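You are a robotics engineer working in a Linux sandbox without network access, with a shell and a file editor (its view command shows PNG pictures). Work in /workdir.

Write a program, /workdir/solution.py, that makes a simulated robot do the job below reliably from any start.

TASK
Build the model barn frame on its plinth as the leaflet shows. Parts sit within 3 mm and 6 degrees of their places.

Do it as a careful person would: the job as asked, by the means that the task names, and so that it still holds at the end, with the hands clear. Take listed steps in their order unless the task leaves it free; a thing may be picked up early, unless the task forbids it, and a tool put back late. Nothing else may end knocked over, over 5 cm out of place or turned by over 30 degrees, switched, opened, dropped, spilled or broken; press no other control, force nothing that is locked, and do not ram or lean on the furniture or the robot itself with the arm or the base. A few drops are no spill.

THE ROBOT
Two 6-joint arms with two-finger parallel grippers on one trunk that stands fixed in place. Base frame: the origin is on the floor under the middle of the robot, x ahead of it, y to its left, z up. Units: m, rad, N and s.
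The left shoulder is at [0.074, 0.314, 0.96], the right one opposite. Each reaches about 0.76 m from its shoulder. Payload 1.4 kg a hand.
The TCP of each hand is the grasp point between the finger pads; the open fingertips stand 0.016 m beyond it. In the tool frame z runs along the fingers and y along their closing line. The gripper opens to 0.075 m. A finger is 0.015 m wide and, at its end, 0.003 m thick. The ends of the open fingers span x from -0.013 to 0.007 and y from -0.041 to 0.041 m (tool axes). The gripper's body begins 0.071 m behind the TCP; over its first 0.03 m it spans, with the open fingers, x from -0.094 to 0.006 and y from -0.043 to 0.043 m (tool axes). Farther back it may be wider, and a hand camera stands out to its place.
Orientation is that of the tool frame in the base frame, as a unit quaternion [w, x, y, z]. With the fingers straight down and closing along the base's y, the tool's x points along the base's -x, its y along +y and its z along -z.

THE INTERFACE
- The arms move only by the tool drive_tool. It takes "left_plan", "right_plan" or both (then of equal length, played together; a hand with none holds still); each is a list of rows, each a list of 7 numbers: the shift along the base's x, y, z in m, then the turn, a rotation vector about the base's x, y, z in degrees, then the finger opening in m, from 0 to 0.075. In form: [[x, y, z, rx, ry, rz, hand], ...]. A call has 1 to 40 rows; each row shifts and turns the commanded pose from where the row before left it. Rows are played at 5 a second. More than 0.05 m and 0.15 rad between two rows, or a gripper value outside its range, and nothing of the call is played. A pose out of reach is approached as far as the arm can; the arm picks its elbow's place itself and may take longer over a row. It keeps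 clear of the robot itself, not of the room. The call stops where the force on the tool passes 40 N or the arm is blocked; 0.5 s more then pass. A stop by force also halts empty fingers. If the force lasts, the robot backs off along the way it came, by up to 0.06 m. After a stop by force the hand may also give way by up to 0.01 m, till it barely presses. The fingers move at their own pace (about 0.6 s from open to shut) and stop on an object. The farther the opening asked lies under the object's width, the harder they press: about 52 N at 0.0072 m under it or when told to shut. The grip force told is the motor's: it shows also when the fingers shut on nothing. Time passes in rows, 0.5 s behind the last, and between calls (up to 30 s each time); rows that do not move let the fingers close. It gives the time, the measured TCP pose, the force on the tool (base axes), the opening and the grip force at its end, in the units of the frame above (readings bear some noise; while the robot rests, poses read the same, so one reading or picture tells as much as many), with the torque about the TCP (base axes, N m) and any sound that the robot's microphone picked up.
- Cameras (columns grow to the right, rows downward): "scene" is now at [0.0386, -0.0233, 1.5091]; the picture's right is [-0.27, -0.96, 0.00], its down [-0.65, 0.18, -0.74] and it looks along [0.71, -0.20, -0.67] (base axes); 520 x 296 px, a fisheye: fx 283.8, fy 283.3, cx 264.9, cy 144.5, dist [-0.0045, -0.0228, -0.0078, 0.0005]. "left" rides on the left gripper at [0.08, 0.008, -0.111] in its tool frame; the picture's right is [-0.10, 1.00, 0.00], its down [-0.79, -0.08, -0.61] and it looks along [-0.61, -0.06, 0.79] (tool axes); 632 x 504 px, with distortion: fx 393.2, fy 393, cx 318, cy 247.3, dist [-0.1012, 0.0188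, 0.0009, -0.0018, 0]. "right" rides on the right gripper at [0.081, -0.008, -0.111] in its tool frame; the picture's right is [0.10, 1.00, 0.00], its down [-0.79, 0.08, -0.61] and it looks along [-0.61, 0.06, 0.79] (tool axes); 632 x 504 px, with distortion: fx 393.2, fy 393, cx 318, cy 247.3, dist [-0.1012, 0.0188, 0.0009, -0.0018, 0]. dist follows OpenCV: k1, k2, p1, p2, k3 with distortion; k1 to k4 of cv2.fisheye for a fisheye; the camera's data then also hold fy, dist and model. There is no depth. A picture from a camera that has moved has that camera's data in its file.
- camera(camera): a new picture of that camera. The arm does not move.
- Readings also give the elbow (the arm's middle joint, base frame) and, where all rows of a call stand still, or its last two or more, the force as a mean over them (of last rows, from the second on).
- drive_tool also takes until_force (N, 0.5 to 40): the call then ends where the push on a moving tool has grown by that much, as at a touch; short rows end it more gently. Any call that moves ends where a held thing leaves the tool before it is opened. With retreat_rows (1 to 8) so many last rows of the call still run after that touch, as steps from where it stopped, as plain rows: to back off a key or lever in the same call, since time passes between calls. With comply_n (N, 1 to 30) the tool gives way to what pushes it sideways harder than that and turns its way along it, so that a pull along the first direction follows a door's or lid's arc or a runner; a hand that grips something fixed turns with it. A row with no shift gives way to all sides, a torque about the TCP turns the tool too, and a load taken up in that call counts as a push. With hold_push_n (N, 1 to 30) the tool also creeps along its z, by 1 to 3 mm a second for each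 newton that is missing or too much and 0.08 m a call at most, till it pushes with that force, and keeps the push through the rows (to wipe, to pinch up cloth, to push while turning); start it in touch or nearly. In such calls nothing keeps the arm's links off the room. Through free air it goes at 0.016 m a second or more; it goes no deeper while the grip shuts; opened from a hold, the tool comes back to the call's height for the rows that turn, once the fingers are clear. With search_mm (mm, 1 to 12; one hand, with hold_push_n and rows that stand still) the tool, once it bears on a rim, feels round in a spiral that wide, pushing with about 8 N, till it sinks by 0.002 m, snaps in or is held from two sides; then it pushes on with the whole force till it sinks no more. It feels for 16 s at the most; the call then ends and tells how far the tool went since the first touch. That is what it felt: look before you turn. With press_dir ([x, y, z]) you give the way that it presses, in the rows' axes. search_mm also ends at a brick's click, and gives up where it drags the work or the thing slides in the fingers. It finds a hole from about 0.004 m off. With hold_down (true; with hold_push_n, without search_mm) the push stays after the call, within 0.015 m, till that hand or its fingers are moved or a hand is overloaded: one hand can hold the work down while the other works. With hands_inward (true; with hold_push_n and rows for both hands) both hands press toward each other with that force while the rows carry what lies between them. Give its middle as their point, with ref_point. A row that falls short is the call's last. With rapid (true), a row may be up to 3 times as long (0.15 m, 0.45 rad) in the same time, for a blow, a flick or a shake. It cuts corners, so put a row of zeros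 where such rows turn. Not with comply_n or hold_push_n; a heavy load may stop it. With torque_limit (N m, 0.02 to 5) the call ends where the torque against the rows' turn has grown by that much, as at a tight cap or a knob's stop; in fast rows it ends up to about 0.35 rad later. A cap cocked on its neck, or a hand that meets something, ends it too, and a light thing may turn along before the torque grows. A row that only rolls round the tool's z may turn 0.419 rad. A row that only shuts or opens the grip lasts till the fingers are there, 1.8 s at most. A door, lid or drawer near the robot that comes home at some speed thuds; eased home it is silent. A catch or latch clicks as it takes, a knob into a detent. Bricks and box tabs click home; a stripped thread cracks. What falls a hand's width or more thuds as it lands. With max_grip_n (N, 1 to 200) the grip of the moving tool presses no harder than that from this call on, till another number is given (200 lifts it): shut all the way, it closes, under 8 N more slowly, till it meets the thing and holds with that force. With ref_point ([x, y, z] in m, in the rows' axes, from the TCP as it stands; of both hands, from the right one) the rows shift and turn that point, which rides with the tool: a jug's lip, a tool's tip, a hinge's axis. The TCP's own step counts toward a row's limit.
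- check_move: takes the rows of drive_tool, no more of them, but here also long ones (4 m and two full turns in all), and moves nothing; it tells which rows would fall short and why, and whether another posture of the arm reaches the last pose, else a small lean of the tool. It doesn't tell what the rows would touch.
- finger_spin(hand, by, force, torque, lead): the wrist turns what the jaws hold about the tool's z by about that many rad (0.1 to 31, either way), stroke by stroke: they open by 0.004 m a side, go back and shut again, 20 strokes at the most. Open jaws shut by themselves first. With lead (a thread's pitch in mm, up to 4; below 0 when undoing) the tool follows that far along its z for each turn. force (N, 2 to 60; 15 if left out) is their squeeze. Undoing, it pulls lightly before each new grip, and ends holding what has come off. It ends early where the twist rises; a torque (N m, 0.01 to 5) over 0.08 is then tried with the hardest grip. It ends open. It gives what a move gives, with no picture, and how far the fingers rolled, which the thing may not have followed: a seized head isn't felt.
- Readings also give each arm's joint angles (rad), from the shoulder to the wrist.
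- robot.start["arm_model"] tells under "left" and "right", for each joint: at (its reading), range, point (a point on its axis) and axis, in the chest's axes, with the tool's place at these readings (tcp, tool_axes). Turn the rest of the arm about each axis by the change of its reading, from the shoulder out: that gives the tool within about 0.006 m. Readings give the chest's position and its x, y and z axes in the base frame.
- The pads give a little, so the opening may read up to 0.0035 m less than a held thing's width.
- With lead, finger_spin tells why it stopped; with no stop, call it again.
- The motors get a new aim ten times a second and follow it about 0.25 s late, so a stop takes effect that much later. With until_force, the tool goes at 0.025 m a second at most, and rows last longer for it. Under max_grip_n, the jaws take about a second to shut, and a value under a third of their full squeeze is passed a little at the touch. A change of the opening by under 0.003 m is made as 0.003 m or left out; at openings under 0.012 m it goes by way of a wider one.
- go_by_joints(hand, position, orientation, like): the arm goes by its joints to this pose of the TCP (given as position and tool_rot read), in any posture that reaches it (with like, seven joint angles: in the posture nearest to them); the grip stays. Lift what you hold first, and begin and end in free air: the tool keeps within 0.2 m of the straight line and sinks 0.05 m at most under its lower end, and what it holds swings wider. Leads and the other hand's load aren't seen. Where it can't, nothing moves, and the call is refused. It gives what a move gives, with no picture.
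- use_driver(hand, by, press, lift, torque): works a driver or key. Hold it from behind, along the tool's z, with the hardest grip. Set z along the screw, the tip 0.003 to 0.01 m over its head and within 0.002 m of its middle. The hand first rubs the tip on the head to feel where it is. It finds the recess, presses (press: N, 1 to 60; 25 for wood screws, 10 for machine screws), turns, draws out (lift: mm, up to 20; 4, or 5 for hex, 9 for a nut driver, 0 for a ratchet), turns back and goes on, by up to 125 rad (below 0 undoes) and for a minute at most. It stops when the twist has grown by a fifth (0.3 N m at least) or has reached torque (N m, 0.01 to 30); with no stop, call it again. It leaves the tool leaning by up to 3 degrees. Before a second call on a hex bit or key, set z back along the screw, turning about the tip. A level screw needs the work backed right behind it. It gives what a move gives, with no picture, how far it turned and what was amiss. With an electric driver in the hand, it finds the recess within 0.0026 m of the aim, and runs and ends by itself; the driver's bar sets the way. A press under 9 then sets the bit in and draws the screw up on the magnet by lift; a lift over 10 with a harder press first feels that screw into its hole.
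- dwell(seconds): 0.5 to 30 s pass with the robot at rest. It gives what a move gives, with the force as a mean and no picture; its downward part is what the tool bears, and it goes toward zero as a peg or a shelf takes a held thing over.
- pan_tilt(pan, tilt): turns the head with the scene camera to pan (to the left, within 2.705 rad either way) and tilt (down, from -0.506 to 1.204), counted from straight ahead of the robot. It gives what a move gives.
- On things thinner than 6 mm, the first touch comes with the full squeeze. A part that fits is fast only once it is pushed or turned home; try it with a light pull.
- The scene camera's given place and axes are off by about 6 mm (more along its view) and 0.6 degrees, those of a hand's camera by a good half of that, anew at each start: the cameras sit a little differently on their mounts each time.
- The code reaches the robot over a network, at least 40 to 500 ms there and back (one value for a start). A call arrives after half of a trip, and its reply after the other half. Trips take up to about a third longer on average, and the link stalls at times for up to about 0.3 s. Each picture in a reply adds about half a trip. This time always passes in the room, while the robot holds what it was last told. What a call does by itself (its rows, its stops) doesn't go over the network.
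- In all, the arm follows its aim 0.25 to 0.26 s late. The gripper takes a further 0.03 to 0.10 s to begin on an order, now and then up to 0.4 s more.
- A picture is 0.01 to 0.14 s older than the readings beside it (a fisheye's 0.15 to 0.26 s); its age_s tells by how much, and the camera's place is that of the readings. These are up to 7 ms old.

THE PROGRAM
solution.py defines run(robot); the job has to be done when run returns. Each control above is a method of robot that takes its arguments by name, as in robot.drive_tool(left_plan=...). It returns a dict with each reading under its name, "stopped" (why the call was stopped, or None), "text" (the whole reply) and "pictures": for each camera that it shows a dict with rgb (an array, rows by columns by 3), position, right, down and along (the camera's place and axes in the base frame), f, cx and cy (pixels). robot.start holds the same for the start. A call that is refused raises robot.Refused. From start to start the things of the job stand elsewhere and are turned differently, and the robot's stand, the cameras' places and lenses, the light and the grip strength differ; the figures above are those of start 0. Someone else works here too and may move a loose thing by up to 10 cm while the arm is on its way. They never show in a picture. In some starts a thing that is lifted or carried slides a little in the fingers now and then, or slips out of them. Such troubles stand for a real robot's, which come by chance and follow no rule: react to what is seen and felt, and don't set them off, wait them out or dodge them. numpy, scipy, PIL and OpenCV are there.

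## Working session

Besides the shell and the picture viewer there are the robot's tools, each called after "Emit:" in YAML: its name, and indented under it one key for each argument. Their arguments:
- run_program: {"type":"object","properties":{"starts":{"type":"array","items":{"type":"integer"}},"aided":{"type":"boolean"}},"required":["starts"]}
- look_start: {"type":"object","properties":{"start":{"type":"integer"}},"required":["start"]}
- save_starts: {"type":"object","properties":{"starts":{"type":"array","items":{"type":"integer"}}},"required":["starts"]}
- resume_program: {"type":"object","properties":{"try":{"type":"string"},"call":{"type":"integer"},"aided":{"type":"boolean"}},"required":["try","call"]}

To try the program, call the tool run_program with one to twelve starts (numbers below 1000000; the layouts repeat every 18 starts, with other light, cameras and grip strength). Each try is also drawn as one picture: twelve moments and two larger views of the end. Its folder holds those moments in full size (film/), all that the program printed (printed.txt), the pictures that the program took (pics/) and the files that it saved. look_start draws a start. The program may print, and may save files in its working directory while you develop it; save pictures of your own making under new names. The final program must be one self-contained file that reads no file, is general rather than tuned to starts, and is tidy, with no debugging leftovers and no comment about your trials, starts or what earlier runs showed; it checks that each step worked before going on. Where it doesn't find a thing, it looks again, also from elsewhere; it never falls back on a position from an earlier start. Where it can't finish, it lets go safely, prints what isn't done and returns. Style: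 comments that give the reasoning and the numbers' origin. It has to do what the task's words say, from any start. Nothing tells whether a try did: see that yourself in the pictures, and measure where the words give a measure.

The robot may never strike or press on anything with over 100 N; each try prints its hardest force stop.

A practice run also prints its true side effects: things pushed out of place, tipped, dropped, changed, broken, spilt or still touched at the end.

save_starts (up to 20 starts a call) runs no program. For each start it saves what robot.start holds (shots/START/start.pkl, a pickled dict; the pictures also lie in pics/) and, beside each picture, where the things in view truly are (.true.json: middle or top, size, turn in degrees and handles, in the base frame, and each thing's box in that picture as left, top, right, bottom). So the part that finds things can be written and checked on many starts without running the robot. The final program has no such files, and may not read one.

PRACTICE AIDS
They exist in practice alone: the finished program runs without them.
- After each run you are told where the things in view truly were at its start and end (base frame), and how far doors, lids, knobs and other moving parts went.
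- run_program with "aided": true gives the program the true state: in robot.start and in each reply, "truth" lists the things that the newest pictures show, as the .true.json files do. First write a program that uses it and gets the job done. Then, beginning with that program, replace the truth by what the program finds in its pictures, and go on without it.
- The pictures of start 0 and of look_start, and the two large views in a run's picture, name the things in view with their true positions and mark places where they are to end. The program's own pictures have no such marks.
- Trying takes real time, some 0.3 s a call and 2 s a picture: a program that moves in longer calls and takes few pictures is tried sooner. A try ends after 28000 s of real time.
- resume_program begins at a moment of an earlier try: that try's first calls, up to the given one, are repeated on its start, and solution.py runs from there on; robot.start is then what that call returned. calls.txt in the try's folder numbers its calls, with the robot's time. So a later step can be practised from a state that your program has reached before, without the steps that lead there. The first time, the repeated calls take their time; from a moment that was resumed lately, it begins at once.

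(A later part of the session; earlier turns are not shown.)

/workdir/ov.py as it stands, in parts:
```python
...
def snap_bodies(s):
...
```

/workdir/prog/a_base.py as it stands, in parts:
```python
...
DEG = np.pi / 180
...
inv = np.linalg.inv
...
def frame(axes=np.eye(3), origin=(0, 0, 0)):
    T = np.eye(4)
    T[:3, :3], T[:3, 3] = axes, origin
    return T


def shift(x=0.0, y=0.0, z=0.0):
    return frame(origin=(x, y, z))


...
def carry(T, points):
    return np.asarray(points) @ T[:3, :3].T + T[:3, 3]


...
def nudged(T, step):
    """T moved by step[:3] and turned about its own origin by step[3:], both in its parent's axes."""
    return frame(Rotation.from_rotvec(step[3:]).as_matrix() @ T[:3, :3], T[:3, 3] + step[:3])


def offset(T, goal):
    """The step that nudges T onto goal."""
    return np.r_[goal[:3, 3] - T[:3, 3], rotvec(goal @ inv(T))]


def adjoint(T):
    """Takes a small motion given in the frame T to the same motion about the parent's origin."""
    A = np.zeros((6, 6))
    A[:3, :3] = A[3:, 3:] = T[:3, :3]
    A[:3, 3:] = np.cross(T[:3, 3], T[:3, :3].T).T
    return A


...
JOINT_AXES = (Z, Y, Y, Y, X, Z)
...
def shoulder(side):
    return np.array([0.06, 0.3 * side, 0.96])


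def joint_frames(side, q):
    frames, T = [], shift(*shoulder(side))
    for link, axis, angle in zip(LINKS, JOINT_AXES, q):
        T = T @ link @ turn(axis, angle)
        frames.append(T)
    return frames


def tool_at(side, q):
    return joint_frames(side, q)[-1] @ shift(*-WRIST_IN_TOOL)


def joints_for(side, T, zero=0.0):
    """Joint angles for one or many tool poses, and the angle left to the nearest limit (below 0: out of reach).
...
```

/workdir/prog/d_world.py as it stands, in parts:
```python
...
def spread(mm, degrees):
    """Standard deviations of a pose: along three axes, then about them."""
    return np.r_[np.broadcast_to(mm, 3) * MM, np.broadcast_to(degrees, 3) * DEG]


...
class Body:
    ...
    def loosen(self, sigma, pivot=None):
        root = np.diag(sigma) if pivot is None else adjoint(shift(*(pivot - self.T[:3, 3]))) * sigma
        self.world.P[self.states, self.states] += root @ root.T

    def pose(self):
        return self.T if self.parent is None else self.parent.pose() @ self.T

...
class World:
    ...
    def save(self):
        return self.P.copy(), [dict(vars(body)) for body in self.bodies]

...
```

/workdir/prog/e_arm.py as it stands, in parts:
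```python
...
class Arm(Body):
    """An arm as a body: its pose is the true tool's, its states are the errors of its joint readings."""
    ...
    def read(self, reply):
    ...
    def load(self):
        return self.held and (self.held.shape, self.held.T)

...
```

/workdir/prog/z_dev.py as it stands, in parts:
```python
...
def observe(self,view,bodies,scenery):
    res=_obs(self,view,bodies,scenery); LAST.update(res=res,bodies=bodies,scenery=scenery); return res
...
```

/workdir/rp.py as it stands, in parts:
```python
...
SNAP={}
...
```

```bash
cd /workdir; cat > jr.py <<'EOF'
import sys,pickle,numpy as np
np.set_printoptions(suppress=True,precision=2,linewidth=200)
L=pickle.load(open(sys.argv[1]+'/log.pkl','rb'))[1]
for n in range(int(sys.argv[2]),int(sys.argv[3])+1):
    name,kw,e=L[n-1]
    if name!='drive_tool': continue
    s='left' if 'left_plan' in kw else 'right'; a=e[s+'_joint angles']; g=-1 if s=='left' else 1
    print(n,s,len(kw[s+'_plan']),np.round(np.array(e[s+'_position'])*1e3),np.array([g*a[0],a[1],a[3],a[4],g*(a[5]-np.pi/2),g*a[6]]),'F',e[s+'_force'],'sum',np.sum(kw[s+'_plan'],0)[:3]*1e3)
EOF
python3 jr.py runs/015_start2 511 525; python3 jr.py runs/015_start16 392 404;  python3 jr.py runs/015_start2 360 374; awk '($1>=360 && $1<=375)' runs/015_start2/log.txt | grep '^[0-9]' | cut -c1-200
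```

```text
511 left 10 [ 452. -148.  840.] [-0.9   1.21  0.54  0.95 -0.35 -0.81] F [0.8, -0.7, 2.3] sum [-50.18 -63.56 -91.41]
513 left 5 [ 448. -154.  819.] [-0.92  1.25  0.53  0.93 -0.37 -0.83] F [2.1, -0.8, 2.3] sum [ -6.61  -6.21 -19.38]
514 left 13 [ 451. -144.  793.] [-0.89  1.27  0.59  0.88 -0.34 -0.82] F [-3.1, 3.1, 1.5] sum [  7.74  12.28 -23.15]
516 left 6 [ 453. -156.  833.] [-0.91  1.25  0.49  0.95 -0.37 -0.83] F [8.3, -9.4, -0.3] sum [ -1.3  -17.29  66.24]
517 left 20 [ 449. -142.  776.] [-0.89  1.3   0.58  0.88 -0.34 -0.81] F [-0.5, 0.5, -1.2] sum [  1.26  17.06 -66.62]
519 left 6 [ 451. -155.  829.] [-0.91  1.25  0.5   0.95 -0.38 -0.83] F [7.8, -8.1, -0.5] sum [ -3.61 -16.71  64.68]
520 left 17 [ 450. -140.  779.] [-0.89  1.29  0.59  0.87 -0.36 -0.82] F [4.0, -5.7, 0.7] sum [  5.06  19.27 -63.99]
522 left 7 [ 453. -143.  782.] [-0.89  1.28  0.6   0.85 -0.35 -0.81] F [-0.6, -1.2, -2.3] sum [ 7.38 -7.84 18.44]
524 left 5 [ 457. -148.  791.] [-0.89  1.27  0.61  0.83 -0.35 -0.81] F [2.9, -4.7, 0.5] sum [0. 0. 0.]
525 left 17 [ 455. -145.  811.] [-0.89  1.29  0.48  0.96 -0.34 -0.81] F [1.4, -4.7, 0.1] sum [-5.85  5.95 11.62]
392 left 5 [ 445. -121.  845.] [-0.85  1.21  0.47  1.12 -0.24 -0.83] F [1.5, -0.1, 2.5] sum [ -7.23 -30.42 -17.04]
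394 left 10 [ 437. -123.  826.] [-0.87  1.16  0.66  0.99 -0.28 -0.85] F [7.9, -9.8, -0.1] sum [-1.96 -8.53  8.95]
395 left 11 [ 439. -110.  798.] [-0.84  1.17  0.74  0.93 -0.25 -0.83] F [-5.3, 4.4, 1.4] sum [  2.11  18.73 -54.7 ]
397 left 6 [ 438. -123.  826.] [-0.87  1.15  0.67  0.98 -0.28 -0.85] F [0.8, 0.6, -2.6] sum [ -0.28 -21.    58.52]
398 left 9 [ 446. -116.  808.] [-0.84  1.18  0.68  0.95 -0.26 -0.83] F [-0.5, -1.0, 3.0] sum [  4.67  17.76 -54.57]
400 left 5 [ 439. -124.  825.] [-0.87  1.15  0.67  0.97 -0.28 -0.85] F [3.3, -4.7, -3.2] sum [ -4.63 -17.3   54.27]
401 left 7 [ 444. -114.  806.] [-0.84  1.19  0.68  0.96 -0.26 -0.82] F [-4.0, 5.1, 0.5] sum [  3.18  18.66 -56.26]
403 left 8 [ 446. -117.  792.] [-0.84  1.2   0.71  0.9  -0.26 -0.82] F [-0.6, -0.9, 2.0] sum [ -0.09   0.46 -17.84]
360 left 11 [437.  17. 944.] [-0.59  0.66  1.09  1.13  0.35  0.92] F [7.9, -6.1, 2.4] sum [  0.59  -0.52 -18.79]
362 left 5 [438.  16. 943.] [-0.59  0.66  1.09  1.12  0.35  0.92] F [7.8, -5.0, 1.5] sum [0. 0. 0.]
363 left 25 [439.  17. 995.] [-0.59  0.71  0.8   1.36  0.35  0.93] F [-9.2, 4.8, -3.9] sum [ 0.59  0.94 35.62]
365 left 22 [612. 370. 878.] [0.14 1.08 0.59 1.06 0.07 0.11] F [-11.4, -1.7, -2.2] sum [ 172.26  353.51 -118.19]
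367 left 8 [614. 359. 868.] [0.11 1.03 0.73 0.96 0.05 0.09] F [13.5, 2.6, 1.3] sum [  5.07 -14.92  14.88]
368 left 10 [607. 363. 839.] [0.13 1.05 0.81 0.89 0.08 0.1 ] F [-6.3, -2.4, 0.4] sum [-10.38  10.35 -58.54]
370 left 6 [615. 359. 870.] [0.11 1.03 0.73 0.95 0.05 0.09] F [-1.6, 1.3, -3.3] sum [ 10.39 -10.29  60.76]
371 left 10 [611. 367. 842.] [0.13 1.06 0.78 0.91 0.07 0.11] F [-2.7, -0.7, 1.9] sum [ -7.44  13.19 -58.75]
373 left 6 [608. 367. 823.] [0.13 1.07 0.84 0.85 0.07 0.11] F [-1.5, -0.2, 1.1] sum [ -0.29  -0.09 -13.46]
361 l put   d[-0.6 -0.   0.3] err[ 0.3 -0.1  0.2][ 0.1 -0.2 -0.1] slip[ 0.1 -0.  -0. ][0.1 0.2 0.1] truss:547/0.71 low 
364 l put   d[-0.1  0.6  0.6] SET[ 0.1 -0.2 -0.1][-0.1 -0.  -0.2] truss:545/0.71 low 
366 l reach d[-1.5 -0.9 -0.7] err[ 1.   3.6 49.9][-0.1 -0.1  0.1] truss:503/0.65 low 
369 l reach d[ 0.3 -0.1  0.9] err[-4.  -3.8 11.1][-0.4  0.6 -0.3] truss:517/0.67 low 
372 l reach d[-0.4  0.3 -0.1] err[-0.1 -0.2 13.9][-0.   0.2  0. ] truss:518/0.66 low 
374 l reach d[-0.6  0.1 -0.9] err[-4.8 -0.3 -5.5][-0.1 -0.8 -0.1] truss:515/0.69 low 
```

```bash
cd /workdir; cat > w2.py <<'EOF'
import sys; A=sys.argv[1:]; sys.argv=sys.argv[:1]
exec(open('ov.py').read())
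for r in A:
    st,L=load(r); S=SNAP[r]; txt={int(l.split()[0]):l for l in open(r+'/log.txt') if l.split() and l.split()[0].isdigit()}
    hov=None
    for s in S:
        l=txt[s['n']]
        if ' put ' not in l or 'err[' not in l: hov=None; continue
        z=float(l.split('err[')[1].split(']')[0].split()[2])
        if z>10: hov=s; continue
        if hov is None or L[s['n']-2][0]=='camera': continue
        side=1 if s['cam']=='left' else -1
        def mot(n):
            a=[e for nm,_,e in L[:n] if nm=='drive_tool'][-1][s['cam']+'_joint angles']; g=-side
            return np.array([g*a[0],a[1],a[3],a[4],g*(a[5]-np.pi/2),g*a[6]])
        H0=[T for k,T,_,_ in hov['things'] if k=='hand'][side<0]; q0=joints_for(side,H0)[0]; q1=q0+mot(s['n'])-mot(hov['n'])
        eye=tool_at(side,q1)@inv(H0)@hov['eye']
        w,v,B,O=snap_bodies(dict(hov,pic=s['pic'],eye=eye))
        M=tool_at(side,q1)@inv(H0)
        held=[b for b,t in zip([b for b in w.bodies[1:]],hov['things']) if t[2]=='hand' or t[0]=='hand']
        for b in held: b.T=M@b.T
        stat=[b for b in B if b not in held]
        v.camera.loosen(spread(4,1.2))
        f=w.observe(v,stat,O+[b for b in B if b in held])
        q2=joints_for(side,v.camera.pose()@inv(hov['eye'])@H0)[0]
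        e=[e for nm,_,e in L[:s['n']] if nm=='drive_tool'][-1]
        print(s['n'],s['cam'][0],l.split('] ')[-1].split(':')[0],'z %.1f'%z,'dq deg',np.round((q2-q1)/DEG,2),'tcp',np.round((tool_at(side,q2)-tool_at(side,q1))[:3,3]*1e3,1),'Fz',e[s['cam']+'_force'][2],'%.2f'%(sum(a*b for a,b in f.values())/sum(a for a,b in f.values())))
EOF
python3 w2.py runs/015_start2 | cut -c1-130 | awk 'NR%1==0' | head -50
```

```text
119 l post z -0.1 dq deg [ 0.2 -0.2  0.2 -0.1  0.1 -0. ] tcp [0.5 1.1 0.7] Fz 2.2 0.74
142 l post z 0.3 dq deg [ 0.1 -0.2  0.2  0.   0.1  0. ] tcp [-0.6  0.3  0.7] Fz 4.9 0.76
168 l post z 0.8 dq deg [ 0.  -0.2  0.2  0.1  0.   0. ] tcp [-0.8  0.3  0.8] Fz 6.6 0.76
200 l post z 0.6 dq deg [ 0.1 -0.1  0.  -0.   0.1  0. ] tcp [0.1 0.2 0.2] Fz 6.2 0.74
223 l post z 0.6 dq deg [ 0.  -0.1 -0.1  0.3 -0.1  0.1] tcp [-0.3  0.7  0.8] Fz 6.0 0.74
249 l post z 0.2 dq deg [ 0.  -0.  -0.   0.2  0.1  0. ] tcp [-0.5  0.3  0.2] Fz 5.9 0.73
282 l plate z -0.1 dq deg [ 0.  -0.2  0.1  0.   0.   0. ] tcp [-0.6  0.3  0.6] Fz 7.2 0.71
334 r plate z -0.3 dq deg [-0.1 -0.2  0.5 -0.3 -0.  -0.2] tcp [ 0.1 -0.7 -0.3] Fz 1.4 0.67
361 l truss z 0.2 dq deg [-0.1 -0.3  0.5 -0.1 -0.1  0.1] tcp [-1.2  0.6  0.2] Fz 2.4 0.73
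401 l truss z 0.2 dq deg [ 0.  -0.2  0.5 -0.4  0.1 -0.1] tcp [-0.5 -0.1 -0.3] Fz 4.9 0.72
436 l truss z -0.1 dq deg [ 0.1 -0.1  0.2  0.1  0.1  0.1] tcp [-0.9  0.5 -0. ] Fz 3.8 0.65
476 r purlin z 5.2 dq deg [-0.1 -0.9  1.7 -1.2 -0.2  0.2] tcp [-0.8 -1.4 -0. ] Fz 1.5 0.57
478 r purlin z 3.5 dq deg [-0.3 -1.5  2.5 -1.7 -0.3  0.3] tcp [-1.1 -2.7  2. ] Fz 5.4 0.49
480 r purlin z 3.1 dq deg [-0.6 -2.3  4.1 -2.7 -0.5  0.4] tcp [-0.7 -5.8  1.8] Fz -0.2 0.42
505 r purlin z -0.1 dq deg [-0.1 -0.  -0.   0.1 -0.2 -0.1] tcp [ 0.  -0.4  0.2] Fz 4.0 0.58
537 l purlin z -0.5 dq deg [-0.  -0.1  0.1  0.1 -0.   0.2] tcp [-0.9  0.1 -0. ] Fz 5.2 0.67
569 l purlin z 2.2 dq deg [-0.  -0.   0.4 -0.3  0.2  0. ] tcp [-0.9 -0.7 -1.4] Fz 2.8 0.71
571 l purlin z 1.7 dq deg [-0.1 -0.4  0.5 -0.3  0.4  0. ] tcp [-0.9 -1.3  1.2] Fz 3.1 0.71
573 l purlin z 1.2 dq deg [ 0.6 -0.6  0.8 -0.5  0.6  0.3] tcp [-0.3  2.8  1.5] Fz 6.2 0.67
585 l purlin z 1.4 dq deg [ 0.3 -0.2  0.4 -0.1  0.5  0.3] tcp [-0.7  1.4  0.2] Fz 2.7 0.65
587 l purlin z 1.0 dq deg [ 0.8 -0.5  0.6 -0.3  0.8  0.4] tcp [-0.   4.   1.5] Fz 4.3 0.63
589 l purlin z 1.5 dq deg [ 0.8 -0.7  0.9 -0.4  0.8  0.5] tcp [-0.7  3.9  1.8] Fz 8.1 0.62
604 l purlin z 5.6 dq deg [ 0.7 -0.7  0.8 -0.5  1.2  0.6] tcp [-0.7  2.1  2.8] Fz 4.5 0.48
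619 l purlin z 1.9 dq deg [ 0.6 -0.5  0.8 -0.4  0.5  0.1] tcp [-0.1  3.1  0.8] Fz 4.0 0.68
621 l purlin z 0.8 dq deg [ 1.1 -0.4  0.8 -0.5  0.8  1.2] tcp [-0.   6.   0.5] Fz 7.0 0.46
642 l purlin z 0.6 dq deg [ 0.5 -0.2  0.4 -0.1  0.4  0.8] tcp [-0.5  2.6  0.1] Fz 2.9 0.53
644 l purlin z 0.3 dq deg [ 0.9 -0.4  0.7 -0.3  0.6  0.9] tcp [-0.2  5.4  0.5] Fz 7.8 0.50
656 l purlin z 0.4 dq deg [ 0.6 -0.5  0.7 -0.4  0.7  0.5] tcp [-0.3  2.8  1.1] Fz 3.2 0.58
658 l purlin z 0.2 dq deg [ 0.9 -0.6  0.9 -0.6  0.9  0.7] tcp [-0.1  4.6  1.2] Fz 7.8 0.58
679 l purlin z 0.3 dq deg [ 0.6 -0.2  0.4 -0.1  0.5  1. ] tcp [-0.6  3.5 -0.1] Fz 6.4 0.50
691 l purlin z 1.6 dq deg [ 0.2 -0.5  0.8 -0.4 -0.1 -0. ] tcp [-1.2  1.9 -0.4] Fz 3.4 0.59
693 l purlin z 1.1 dq deg [ 0.  -0.7  0.8 -0.3  0.  -0.1] tcp [-1.7  0.4  1.1] Fz 4.5 0.56
708 l purlin z 1.6 dq deg [ 0.  -0.4  0.6 -0.2  0.1 -0.1] tcp [-1.3 -0.1  0.5] Fz 3.2 0.71
710 l purlin z 0.6 dq deg [ 0.  -0.8  1.1 -0.6  0.4  0.1] tcp [-2.3 -0.6  1.2] Fz 6.7 0.62
725 l purlin z 1.8 dq deg [ 0.3 -0.2  0.3 -0.3  0.3  0.3] tcp [-0.   1.1  0.5] Fz 2.8 0.70
727 l purlin z 0.2 dq deg [ 0.4 -0.5  0.7 -0.4  0.6  0.4] tcp [-0.9  1.6  0.7] Fz 7.5 0.66
729 l purlin z 0.3 dq deg [ 0.8 -0.5  0.9 -0.5  0.8  0.6] tcp [-0.1  4.3  0.8] Fz 8.0 0.67
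744 l purlin z 2.7 dq deg [ 0.6 -0.3  0.6 -0.3  0.6  0.6] tcp [-0.3  3.3  0.4] Fz 3.4 0.58
762 l purlin z 3.7 dq deg [ 0.8 -0.4  0.7 -0.5  1.   1. ] tcp [0.  3.7 0.9] Fz 3.7 0.49
783 l purlin z 1.8 dq deg [ 0.6 -0.2  0.4 -0.1  0.5  0.6] tcp [-0.3  2.9  0.6] Fz 2.6 0.59
785 l purlin z 1.4 dq deg [ 1.  -0.7  1.  -0.6  1.   0.6] tcp [-0.1  5.   1.4] Fz 4.8 0.58
797 l purlin z 0.3 dq deg [ 0.8 -0.2  0.4 -0.1  0.4  0.8] tcp [0.1 4.8 0.2] Fz 3.7 0.51
799 l purlin z 0.4 dq deg [ 0.1 -0.6  0.6 -0.3  0.6  0.1] tcp [-1.2 -0.5  1.9] Fz 6.2 0.67
801 l purlin z 0.4 dq deg [ 0.5 -0.5  0.5 -0.3  0.5  0.3] tcp [-0.2  2.5  1.5] Fz 7.5 0.70
810 l purlin z 1.5 dq deg [ 0.3 -0.3  0.3 -0.1  0.4  0.1] tcp [-0.2  1.1  1.5] Fz 2.5 0.71
812 l purlin z 0.6 dq deg [ 0.8 -0.5  0.8 -0.4  0.7  0.4] tcp [-0.2  4.1  0.9] Fz 8.0 0.68
814 l purlin z 0.6 dq deg [ 0.8 -0.5  0.6 -0.3  0.8  0.5] tcp [0.3 4.2 1.5] Fz 6.4 0.66
832 l purlin z 9.9 dq deg [ 1.1 -0.9  1.2 -0.7  0.9  0.5] tcp [0.1 5.8 2.2] Fz 8.8 0.58
834 l purlin z 9.7 dq deg [ 1.  -0.8  1.1 -0.5  1.   0.5] tcp [-0.3  4.8  2.6] Fz 10.7 0.60
836 l purlin z 9.8 dq deg [ 0.9 -1.   1.2 -0.6  0.9  0.3] tcp [-0.4  4.8  3.4] Fz 11.7 0.59
```

```bash
cd /workdir; cat > w3.py <<'EOF'
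exec(open('rp.py').read())
def aims(r):
    st,L=load(r); out=[]; C={}
    def told(e,s):
        w,x,y,z=e[s+'_tool_rot']; return frame(Rotation.from_quat([x,y,z,w]).as_matrix(),e[s+'_position'])
    for s in('left','right'): C[s]=told(st,s)
    for n,(name,kw,e) in enumerate(L):
        if name!='drive_tool': continue
        s='left' if 'left_plan' in kw else 'right'; side=1 if s=='left' else -1; A=[joints_for(side,C[s])[0]]
        for row in kw[s+'_plan']:
            C[s]=nudged(C[s],np.r_[row[:3],np.array(row[3:6])*DEG]); A.append(joints_for(side,C[s])[0])
        a=e[s+'_joint angles']; g=-side; m=np.array([g*a[0],a[1],a[3],a[4],g*(a[5]-np.pi/2),g*a[6]])
        out.append((n+1,s,np.array(A),m,e))
        if e['stopped']: C[s]=told(e,s)
    return out
if __name__=='__main__' and len(sys.argv)>3:
    np.set_printoptions(precision=0,suppress=True)
    for n,s,A,m,e in aims(sys.argv[1]):
        if int(sys.argv[2])<=n<=int(sys.argv[3]): print(n,s[0],len(A)-1,'m',m*1e3,'daim',(A[-1]-A[0])*1e3,'aim-m',(A[-1]-m)*1e3)
EOF
python3 w3.py runs/015_start2 509 525; python3 w3.py runs/015_start2 365 374; python3 w3.py runs/015_start16 392 404
```

```text
509 r 28 m [-590.   84. 1819. 1260.    0. -586.] daim [-1288.  -454.   591.   489.   606.   126.] aim-m [-12. -13.   9.   3.  13.  -2.]
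510 l 40 m [-757. 1000.  611. 1011. -312. -679.] daim [-1364.  1008. -1327.  -149.  -340. -1236.] aim-m [ -13.   76. -110.   37.  -22.  -23.]
511 l 10 m [-897. 1208.  538.  951. -349. -815.] daim [-138.  231. -116.  -22.  -33. -127.] aim-m [ -11.   99. -153.   75.  -18.  -14.]
513 l 5 m [-915. 1250.  534.  929. -370. -833.] daim [-20.  23.  29. -40. -21. -19.] aim-m [ -13.   80. -120.   57.  -18.  -15.]
514 l 13 m [-890. 1267.  592.  880. -338. -820.] daim [ 36.   5.  72. -58.  53.  30.] aim-m [  -2.   68. -106.   48.    2.    2.]
516 l 6 m [-909. 1248.  490.  948. -373. -833.] daim [-34. -69. -93.  79. -57. -30.] aim-m [-17.  18. -97.  58. -19. -15.]
517 l 20 m [-894. 1304.  581.  876. -340. -815.] daim [ 33.  68.  98. -83.  55.  34.] aim-m [  1.  30. -90.  47.   3.   1.]
519 l 6 m [-911. 1250.  503.  946. -375. -827.] daim [-37. -76. -76.  77. -60. -34.] aim-m [-19.   8. -88.  54. -23. -22.]
520 l 17 m [-892. 1293.  590.  874. -358. -819.] daim [ 38.  67.  93. -83.  46.  33.] aim-m [ -0.  32. -83.  43.   6.   3.]
522 l 7 m [-890. 1283.  602.  853. -347. -815.] daim [  1. -49.  42. -55.   0.   1.] aim-m [ -1.  -7. -52.   9.  -4.   0.]
524 l 5 m [-890. 1267.  607.  831. -347. -815.] daim [0. 0. 0. 0. 0. 0.] aim-m [ -1.   9. -57.  31.  -4.   0.]
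525 l 17 m [-887. 1286.  485.  956. -338. -813.] daim [   2.   53. -167.  161.   12.    1.] aim-m [  -2.   42. -102.   67.   -1.   -1.]
365 l 22 m [ 140. 1084.  595. 1063.   75.  110.] daim [ 727.  341. -140. -341. -295. -831.] aim-m [ -5.   3.  15.  -8. -10. -16.]
367 l 8 m [ 112. 1035.  731.  956.   46.   86.] daim [ -34. -108.  163. -126.  -26.  -21.] aim-m [-10. -56.  42. -27.  -7. -13.]
368 l 10 m [ 131. 1051.  815.  894.   79.  105.] daim [ 32.  86.  49. -48.  45.  34.] aim-m [  2.  15.   7. -13.   5.   2.]
370 l 6 m [ 113. 1035.  730.  953.   53.   89.] daim [-31. -73. -86.  77. -43. -33.] aim-m [-11. -42.   7.   5. -12. -15.]
371 l 10 m [ 134. 1065.  777.  908.   74.  106.] daim [ 34.  81.  63. -71.  39.  34.] aim-m [  2.   9.  23. -21.   5.   2.]
373 l 6 m [ 134. 1070.  838.  850.   74.  108.] daim [  0.   3.  49. -54.   0.   0.] aim-m [  2.   7.  11. -17.   6.   0.]
392 l 5 m [-846. 1211.  473. 1117. -244. -826.] daim [ -46.   82.  -88.  -11.  -30. -164.] aim-m [ -8.  24. -10.  13. -22. -13.]
394 l 10 m [-869. 1155.  663.  990. -284. -846.] daim [ -22. -113.  202. -149.  -37.  -22.] aim-m [ -7. -33.   2.  -8. -19. -15.]
395 l 11 m [-843. 1168.  738.  932. -253. -827.] daim [ 39.  81.  39. -43.  54.  45.] aim-m [  6.  35. -34.   6.   4.  12.]
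397 l 6 m [-867. 1154.  670.  981. -281. -853.] daim [-38. -62. -91.  71. -53. -46.] aim-m [ -9. -13. -56.  28. -21.  -8.]
398 l 9 m [-843. 1183.  679.  949. -263. -831.] daim [ 39.  77.  46. -56.  48.  47.] aim-m [  6.  35. -19.   4.   9.  17.]
400 l 5 m [-866. 1154.  670.  972. -283. -848.] daim [-38. -81. -39.  52. -48. -43.] aim-m [ -9. -16. -49.  33. -19. -10.]
401 l 7 m [-843. 1185.  679.  956. -256. -824.] daim [ 39.  79.  49. -53.  52.  48.] aim-m [ 6. 32. -9. -5.  6. 14.]
403 l 8 m [-843. 1201.  707.  904. -256. -824.] daim [ -0.   8.  57. -67.  -2.  -2.] aim-m [  6.  23.  20. -20.   4.  13.]
```

```bash
cd /workdir; cat > w4.py <<'EOF'
import sys; sys.argv=sys.argv[:1]
exec(open('w3.py').read())
rows=[]
for r in sorted(glob.glob('runs/013_*'))+['runs/015_start2','runs/015_start16']:
    D=aims(r)
    for s in('left','right'):
        side=1 if s=='left' else -1; d=[]; 
        for n,ss,A,m,e in D:
            if ss!=s: continue
            if e['stopped']: break
            if len(A)<6 or np.abs(A[-1]-A[0]).max()<.01: continue
            way=np.sign(A[-3]-A[-5])*(np.abs(A[-3]-A[-5])>.002)
            J=np.array([adjoint(T)[:,3+a] for T,a in zip(joint_frames(side,m),JOINT_AXES)]).T
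            J=adjoint(shift(*-tool_at(side,m)[:3,3]))@J
            off=offset(tool_at(side,m),tool_at(side,A[-1]))
            if np.abs(inv(J)@off).max()<.15: d.append((n,m,way,J,off,np.abs(A[-3]-A[-5]).max()/2,abs(e[s+'_force'][2])))
        if len(d)<20: continue
        H=np.vstack([np.c_[inv(J),np.diag(w)] for n,m,w,J,off,_,_ in d]); y=np.concatenate([inv(J)@off for n,m,w,J,off,_,_ in d]); ok=np.concatenate([(w!=0)&(m[2]>.9) for n,m,w,J,off,_,_ in d])
        if ok.sum()<60: continue
        x=np.linalg.lstsq(H[ok],y[ok],rcond=None)[0]
        for n,m,w,J,off,rate,f in d:
            lag=inv(J)@(off-x[:6]); rows.append(np.r_[m,w,lag,rate])
R=np.array(rows); np.save('tmp/lag.npy',R)
for j in (1,2,3):
  print('joint',j+1)
  for lo,hi in ((.4,.6),(.6,.75),(.75,.9),(.9,1.1),(1.1,1.4),(1.4,2.2)):
    o='%.2f-%.2f'%(lo,hi)
    for w in (1,-1):
      for slow in (True,False):
        k=(R[:,2]>lo)&(R[:,2]<=hi)&(R[:,6+j]==w)&((R[:,18]<.016)==slow)
        if k.sum()>5: o+='  w%+d %s n%3d %5.1f+-%4.1f'%(w,'slow' if slow else 'fast',k.sum(),R[k,12+j].mean()*1e3,R[k,12+j].std()*1e3)
    print(o)
EOF
python3 w4.py
```

```text
joint 2
0.40-0.60  w+1 slow n  8  24.4+-15.9  w+1 fast n 12  27.8+-18.5
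0.60-0.75  w+1 slow n 24  27.8+- 6.7  w+1 fast n 39  21.6+-16.9  w-1 slow n 10 -24.8+- 6.7  w-1 fast n 13 -28.2+-11.5
0.75-0.90  w+1 slow n 59  25.9+- 6.4  w+1 fast n 74  25.1+- 7.1  w-1 slow n 57 -31.5+- 7.6  w-1 fast n 60 -30.7+-11.5
0.90-1.10  w+1 slow n106  25.6+- 5.9  w+1 fast n109  22.2+- 7.5  w-1 slow n115 -32.8+- 4.6  w-1 fast n 84 -30.3+- 5.7
1.10-1.40  w+1 slow n286  25.0+- 5.0  w+1 fast n 89  20.6+- 9.1  w-1 slow n 98 -30.4+- 6.9  w-1 fast n192 -24.7+- 5.4
1.40-2.20  w+1 slow n492  20.5+- 6.0  w+1 fast n226  19.2+- 4.8  w-1 slow n162 -22.6+- 5.9  w-1 fast n325 -20.3+- 5.9
joint 3
0.40-0.60  w-1 slow n  9 -14.7+-30.1  w-1 fast n 10  -9.1+-28.0
0.60-0.75  w+1 slow n 12  -4.9+- 9.9  w+1 fast n 11   1.8+-24.5  w-1 slow n 28 -20.4+-16.0  w-1 fast n 37 -15.9+-20.8
0.75-0.90  w+1 slow n 89   8.9+-13.9  w+1 fast n 43  11.7+-12.3  w-1 slow n 42 -17.5+-12.1  w-1 fast n 87 -18.7+-13.6
0.90-1.10  w+1 slow n211  13.5+-10.1  w+1 fast n101  11.4+-10.0  w-1 slow n 50 -13.0+- 9.0  w-1 fast n102 -14.3+-13.0
1.10-1.40  w+1 slow n367  12.1+-10.4  w+1 fast n136  13.3+- 9.0  w-1 slow n 91 -14.1+- 9.0  w-1 fast n156 -17.0+- 9.8
1.40-2.20  w+1 slow n496  12.9+- 6.9  w+1 fast n363  13.2+- 6.6  w-1 slow n177 -14.3+- 6.5  w-1 fast n197 -14.4+- 7.0
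joint 4
0.40-0.60  w+1 slow n  9  14.7+-15.6  w+1 fast n  6  14.9+- 9.1
0.60-0.75  w+1 slow n 27  14.4+-10.8  w+1 fast n 33  11.8+-15.3  w-1 slow n 13  -2.4+- 9.4  w-1 fast n 13  -4.8+-14.6
0.75-0.90  w+1 slow n 42  14.7+- 8.6  w+1 fast n 87  13.6+-10.9  w-1 slow n 90  -9.7+-11.1  w-1 fast n 44 -11.8+- 9.0
0.90-1.10  w+1 slow n 52  11.4+- 9.2  w+1 fast n 93  10.7+-10.1  w-1 slow n209 -13.5+- 9.2  w-1 fast n110 -11.8+- 8.5
1.10-1.40  w+1 slow n 91   9.6+- 7.2  w+1 fast n152  12.7+- 8.3  w-1 slow n368 -11.2+- 9.4  w-1 fast n140 -12.0+- 7.3
1.40-2.20  w+1 slow n169   9.9+- 6.6  w+1 fast n222   8.1+- 6.3  w-1 slow n504 -11.5+- 8.5  w-1 fast n321 -11.2+- 6.7
```

```bash
cd /workdir; cat > w5.py <<'EOF'
import sys; sys.argv=sys.argv[:1]
exec(open('w3.py').read())
rows=[]
for ri,r in enumerate(sorted(glob.glob('runs/013_*'))+['runs/015_start2','runs/015_start16']):
    D=aims(r)
    for s in('left','right'):
        side=1 if s=='left' else -1; d=[]; way=np.zeros(6)
        for n,ss,A,m,e in D:
            if ss!=s: continue
            if e['stopped']: break
            if len(A)<6: continue
            w=np.sign(A[-3]-A[-5])*(np.abs(A[-3]-A[-5])>.002); way=np.where(w!=0,w,way)
            J=np.array([adjoint(T)[:,3+a] for T,a in zip(joint_frames(side,m),JOINT_AXES)]).T
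            J=adjoint(shift(*-tool_at(side,m)[:3,3]))@J
            off=offset(tool_at(side,m),tool_at(side,A[-1])); T=tool_at(side,m)
            load=np.hypot(*(carry(T,[0.01,0,.06])-shoulder(side))[:2])/.4-.05
            lag=Arm.LAG*way*[1,.15+.85*load,1,1,1,1]
            if np.abs(inv(J)@off).max()<.15: d.append(np.r_[ri,side,n,m,way,off-J@lag,(tool_at(side,A[-1])-tool_at(side,A[0]))[:3,3],len(A)-1,(w!=0).sum(),e['time_s'],T[:3,3],np.abs(A[-3]-A[-5]).max()/2,e[s+'_force']])
        if len(d)>20:
            d=np.array(d); d[:,15:21]-=np.median(d[:,15:21],0); rows.append(d)
R=np.vstack(rows); np.save('tmp/res.npy',R)
np.set_printoptions(precision=1,suppress=True)
for x in rows[0][60:100]: print(int(x[2]),x[9:15].astype(int),'res',x[15:18]*1e3,x[18:21]*1e3,'cmd',x[21:24]*1e3,int(x[24]),'pos',np.round(x[27:30]*1e3),'F',x[31:34])
EOF
python3 w5.py
```

```text
Traceback (most recent call last):
  File "/workdir/w5.py", line 5, in <module>
    D=aims(r)
  File "<string>", line 3, in aims
TypeError: 'numpy.float64' object is not callable
```

```bash
cd /workdir; sed -i 's/load=np.hypot/ld=np.hypot/; s/.85\*load/.85*ld/' w5.py; python3 w5.py
```

```text
111 [ 1  1  1 -1  1  1] res [-0.   1.  -1.2] [-3.5  0.9  1.5] cmd [ -1.5   0.8 -47. ] 14 pos [479. 310. 834.] F [ 0.6 -0.9  2.7]
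113 [ 1  1  1 -1  1  1] res [ 0.7 -0.2 -0.1] [ 2.4  0.1 -1. ] cmd [0. 0. 0.] 5 pos [479. 311. 833.] F [ 1.9 -0.5  3.2]
114 [ 1 -1 -1  1  1  1] res [ 0.8  1.  -0.3] [ 1.4 -2.3 -2.3] cmd [ 7.7  1.8 60.2] 11 pos [478. 311. 868.] F [-1.2 -0.3 -3.3]
116 [-1  1 -1  1 -1 -1] res [1.6 0.6 0.2] [-5.4 -3.6  4.3] cmd [ -11.1 -109.6    2.3] 9 pos [471. 204. 888.] F [-7.9  2.4 -2.3]
118 [-1  1  1 -1 -1 -1] res [ 0.9 -0.7  0.5] [-3.  -2.2  1.5] cmd [ -3.2  -4.7 -20.2] 5 pos [470. 200. 875.] F [-0.4  0.3  1.8]
119 [ 1  1  1 -1  1  1] res [ 0.7  0.9 -0.9] [-2.1 -1.  -3.1] cmd [  0.8  10.5 -16.2] 9 pos [472. 207. 860.] F [-0.3  0.   2.5]
121 [ 1  1  1 -1  1  1] res [ 0.7  0.4 -5.4] [ 1.1 -2.9 -0.5] cmd [ -0.7  -0.1 -25. ] 12 pos [472. 207. 839.] F [ 1.7 -1.3  6.7]
123 [ 1  1  1 -1  1  1] res [-0.3  0.3 -1.5] [ 0.4  3.3 -0.7] cmd [0. 0. 0.] 5 pos [473. 207. 836.] F [ 0.  -0.6  2.3]
124 [ 1 -1 -1  1  1  1] res [ 0.3 -0.4 -0.2] [ 0.4 -2.8  2.7] cmd [ 8.6 -0.6 82.6] 18 pos [474. 209. 891.] F [ 0.3 -1.3 -3.4]
126 [ 1 -1 -1  1  1  1] res [ 1.4 -1.9 -2. ] [  0.1  -2.2 -10. ] cmd [  5.9 157.3  31.9] 10 pos [480. 367. 925.] F [-0.6  0.3 -3.2]
128 [-1 -1  1 -1 -1 -1] res [ 0.4 -1.  -2.7] [-4.1 -0.9 -1.6] cmd [  1.4 -10.8 -28.1] 7 pos [483. 357. 904.] F [7.6 1.2 1.5]
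129 [ 1  1  1 -1  1  1] res [ 0.   1.3 -1.4] [-1.5  1.2  2.1] cmd [ -6.2   8.9 -39.4] 10 pos [481. 362. 883.] F [ 0.  -1.1  0.9]
131 [ 1  1  1 -1  1  1] res [ 0.3  1.1 -1.3] [3.7 0.9 2.8] cmd [ -2.1   0.1 -48.5] 14 pos [480. 363. 834.] F [-0.4 -0.9  1.3]
133 [ 1  1  1 -1  1  1] res [ 0.5  0.8 -0.8] [3.8 0.9 0.8] cmd [0. 0. 0.] 5 pos [480. 363. 833.] F [ 1.  -0.4  4.7]
134 [ 1 -1 -1  1  1  1] res [0.9 0.7 0.8] [ 6.8 -5.  -2.3] cmd [ 8.6  1.5 61.6] 11 pos [480. 364. 868.] F [ 0.4 -0.6 -3.4]
136 [ 1  1  1 -1  1  1] res [ 0.3 -1.7 -1.1] [  8.3 -10.9   7.8] cmd [-107.7 -251.3   -1.4] 32 pos [379. 114. 892.] F [-0.9  0.4  1.7]
138 [-1  1  1 -1 -1 -1] res [-0.5 -1.1 -2.3] [-7.1  4.9 -2.9] cmd [ -3.9  -4.5 -15.5] 5 pos [376. 110. 877.] F [0.2 1.1 2.2]
139 [ 1  1  1 -1  1  1] res [ 0.4 -0.7 -1.3] [ 0.  -0.2  1.6] cmd [  3.2   8.7 -13.8] 9 pos [379. 117. 862.] F [ 0.2 -0.6  2.4]
141 [ 1  1  1 -1  1  1] res [-0.  -0.6 -6.2] [ 5.6 -0.4  2.8] cmd [ -1.   -0.9 -26.5] 12 pos [379. 116. 841.] F [0.1 0.  5.3]
143 [ 1  1  1 -1  1  1] res [ 0.3 -0.8 -1.6] [ 4.1 -3.   2.7] cmd [0. 0. 0.] 5 pos [378. 116. 836.] F [-0.1 -0.7  1.8]
144 [ 1 -1 -1  1  1  1] res [-0.5 -1.  -2.8] [ 2.1 -1.  -0.9] cmd [ 8.3 -3.3 77.6] 18 pos [381. 116. 894.] F [-0.2 -1.5 -2.8]
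146 [ 1  1 -1  1  1  1] res [ 0.  -0.1 -1.8] [-2.  -2.5 -5.5] cmd [ 97.2 302.9  11.3] 23 pos [481. 417. 921.] F [-9.6 -2.1 -1.9]
148 [-1 -1  1 -1 -1 -1] res [ 0.4 -1.6 -0.1] [-3.8 -3.8 -3. ] cmd [  5.  -10.   -4.3] 7 pos [484. 410. 902.] F [9.8 2.9 2.2]
149 [ 1  1  1 -1  1  1] res [-0.3  0.5 -1.8] [0.2 2.9 0.8] cmd [ -7.3   9.  -41.2] 9 pos [481. 416. 883.] F [-0.1 -1.7  1.6]
151 [ 1  1  1 -1  1  1] res [-0.6  0.1 -2.2] [-0.8  5.5 -0.1] cmd [ -1.8   0.2 -48.2] 14 pos [481. 416. 835.] F [0.1 0.1 3.5]
153 [ 1  1  1 -1  1  1] res [0.2 0.3 0.3] [0.3 0.7 1.8] cmd [0. 0. 0.] 5 pos [481. 416. 832.] F [ 1.4 -0.5  3. ]
154 [ 1 -1 -1  1  1  1] res [ 0.3  0.6 -0.8] [ 3.7 -3.9  4.2] cmd [ 8.1  2.2 61. ] 11 pos [481. 416. 868.] F [ 0.5 -0.6 -4.1]
156 [-1 -1  1 -1 -1 -1] res [ 0.2 -1.6 -2.4] [-7.1 -5.3  3. ] cmd [-106.4 -213.1   12.3] 20 pos [378. 208. 893.] F [ 7.  -1.1  0.6]
158 [-1  1  1 -1 -1 -1] res [-0.  -1.7 -2.4] [-8.6 -0.7 -0.4] cmd [ -6.   -2.4 -31.8] 6 pos [375. 204. 872.] F [0.2 0.2 2. ]
159 [ 1  1  1 -1  1  1] res [-0.1  0.8 -2.5] [-3.3 -0.1  2.2] cmd [  1.    7.3 -12.7] 9 pos [377. 208. 860.] F [ 0.4 -1.3  2. ]
161 [ 1  1  1 -1  1  1] res [-0.3  0.4 -6.9] [-2.9 -1.8  6.1] cmd [ -0.7   0.3 -25.4] 12 pos [377. 209. 838.] F [ 1.1 -0.5  6.3]
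163 [ 1  1  1 -1  1  1] res [ 0.8 -0.  -1.9] [ 0.1 -2.5  4.4] cmd [0. 0. 0.] 5 pos [376. 209. 833.] F [-1.1 -0.4  2.3]
164 [ 1 -1 -1  1  1  1] res [ 0.7  0.4 -2.1] [-2.  -3.3  1.3] cmd [ 7.4 -1.  73.2] 18 pos [376. 210. 889.] F [ 0.5 -1.  -3. ]
166 [ 1 -1  1  1  1  1] res [-0.   0.7 -2.8] [-0.   2.3 -0.9] cmd [-140.4  246.5   62.7] 21 pos [245. 459. 961.] F [3.7 1.8 1.6]
```

```bash
cd /workdir; cat > w6.py <<'EOF'
import numpy as np
np.set_printoptions(precision=2,suppress=True,linewidth=200)
R=np.load('tmp/res.npy'); m=R[:,3:9]; way=R[:,9:15]; res=R[:,15:21]*1e3; cmd=R[:,21:24]*1e3
c,s=np.cos(m[:,0]),np.sin(m[:,0]); rad=res[:,0]*c+res[:,1]*s; tan=-res[:,0]*s+res[:,1]*c; z=res[:,2]
free=(np.abs(R[:,33])<4.5)&(R[:,25]>=3)&(z>-15)
# the creep's second call: previous call was a run-up
creep=np.r_[False,(R[1:,2]-R[:-1,2]==1)]&(cmd[:,2]<0)&(R[:,30]<.012)&(R[:,25]==6)
for nm,K in (('creep',creep),('all',free)):
  for lo,hi in ((.4,.75),(.75,.9),(.9,1.1),(1.1,1.4),(1.4,2.2)):
    k=K&(m[:,2]>lo)&(m[:,2]<=hi); print(nm,lo,k.sum(),'rad %.1f+-%.1f tan %.1f+-%.1f z %.1f+-%.1f'%(rad[k].mean(),rad[k].std(),tan[k].mean(),tan[k].std(),z[k].mean(),z[k].std()),'pitch %.1f'%np.std((-res[k,3]*s[k]+res[k,4]*c[k])))
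i=np.nonzero(creep)[0]; i=i[i>3]
F=np.c_[np.ones(len(i)),z[i-1],z[i-2],z[i-3],rad[i-1],cmd[i,2],cmd[i-1,2],m[i,2],way[i,1],way[i,2],R[i,24]]
for y,nm in((z,'z'),(rad,'rad')):
    x=np.linalg.lstsq(F,y[i],rcond=None)[0]; print(nm,x,y[i].std().round(2),(y[i]-F@x).std().round(2))
for lag in (1,2,3,5,10,20,40): print(lag,np.corrcoef(z[lag:][free[lag:]&free[:-lag]],z[:-lag][free[lag:]&free[:-lag]])[0,1].round(2),end='; ')
print(); print(np.histogram(z[i],np.arange(-7,7.1,1))[0])
EOF
python3 w6.py
```

```text
creep 0.4 5 rad 1.2+-3.8 tan -0.4+-0.6 z 3.0+-5.6 pitch 17.7
creep 0.75 32 rad 0.9+-1.4 tan 0.5+-1.1 z 3.0+-2.5 pitch 5.3
creep 0.9 85 rad 0.5+-1.1 tan 0.4+-1.3 z 1.9+-2.3 pitch 5.3
creep 1.1 197 rad 0.2+-1.0 tan -0.1+-1.4 z 1.0+-2.0 pitch 4.7
creep 1.4 324 rad 0.0+-1.1 tan 0.2+-1.1 z -0.1+-1.3 pitch 4.3
all 0.4 93 rad 0.3+-2.2 tan 0.1+-1.7 z 1.7+-5.6 pitch 13.1
all 0.75 230 rad 0.0+-1.2 tan 0.5+-1.6 z 1.3+-2.9 pitch 6.8
all 0.9 407 rad 0.1+-1.2 tan 0.2+-1.7 z 1.2+-2.9 pitch 7.0
all 1.1 640 rad 0.2+-1.2 tan -0.3+-1.8 z 0.3+-2.4 pitch 6.7
all 1.4 1167 rad 0.3+-1.4 tan 0.0+-1.5 z -0.3+-1.6 pitch 5.7
z [-0.68  0.12  0.17  0.01  0.06 -0.02  0.01 -0.94  0.19  2.07 -0.03] 1.97 1.6
rad [-2.28 -0.06  0.06 -0.01  0.31 -0.01 -0.   -0.15  0.06  2.51 -0.03] 1.16 1.07
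1 0.13; 2 0.27; 3 0.11; 5 0.14; 10 0.1; 20 0.1; 40 0.06; 
[  0   0   0   8  28  84 144 172 104  65  26  26   8   6]
```

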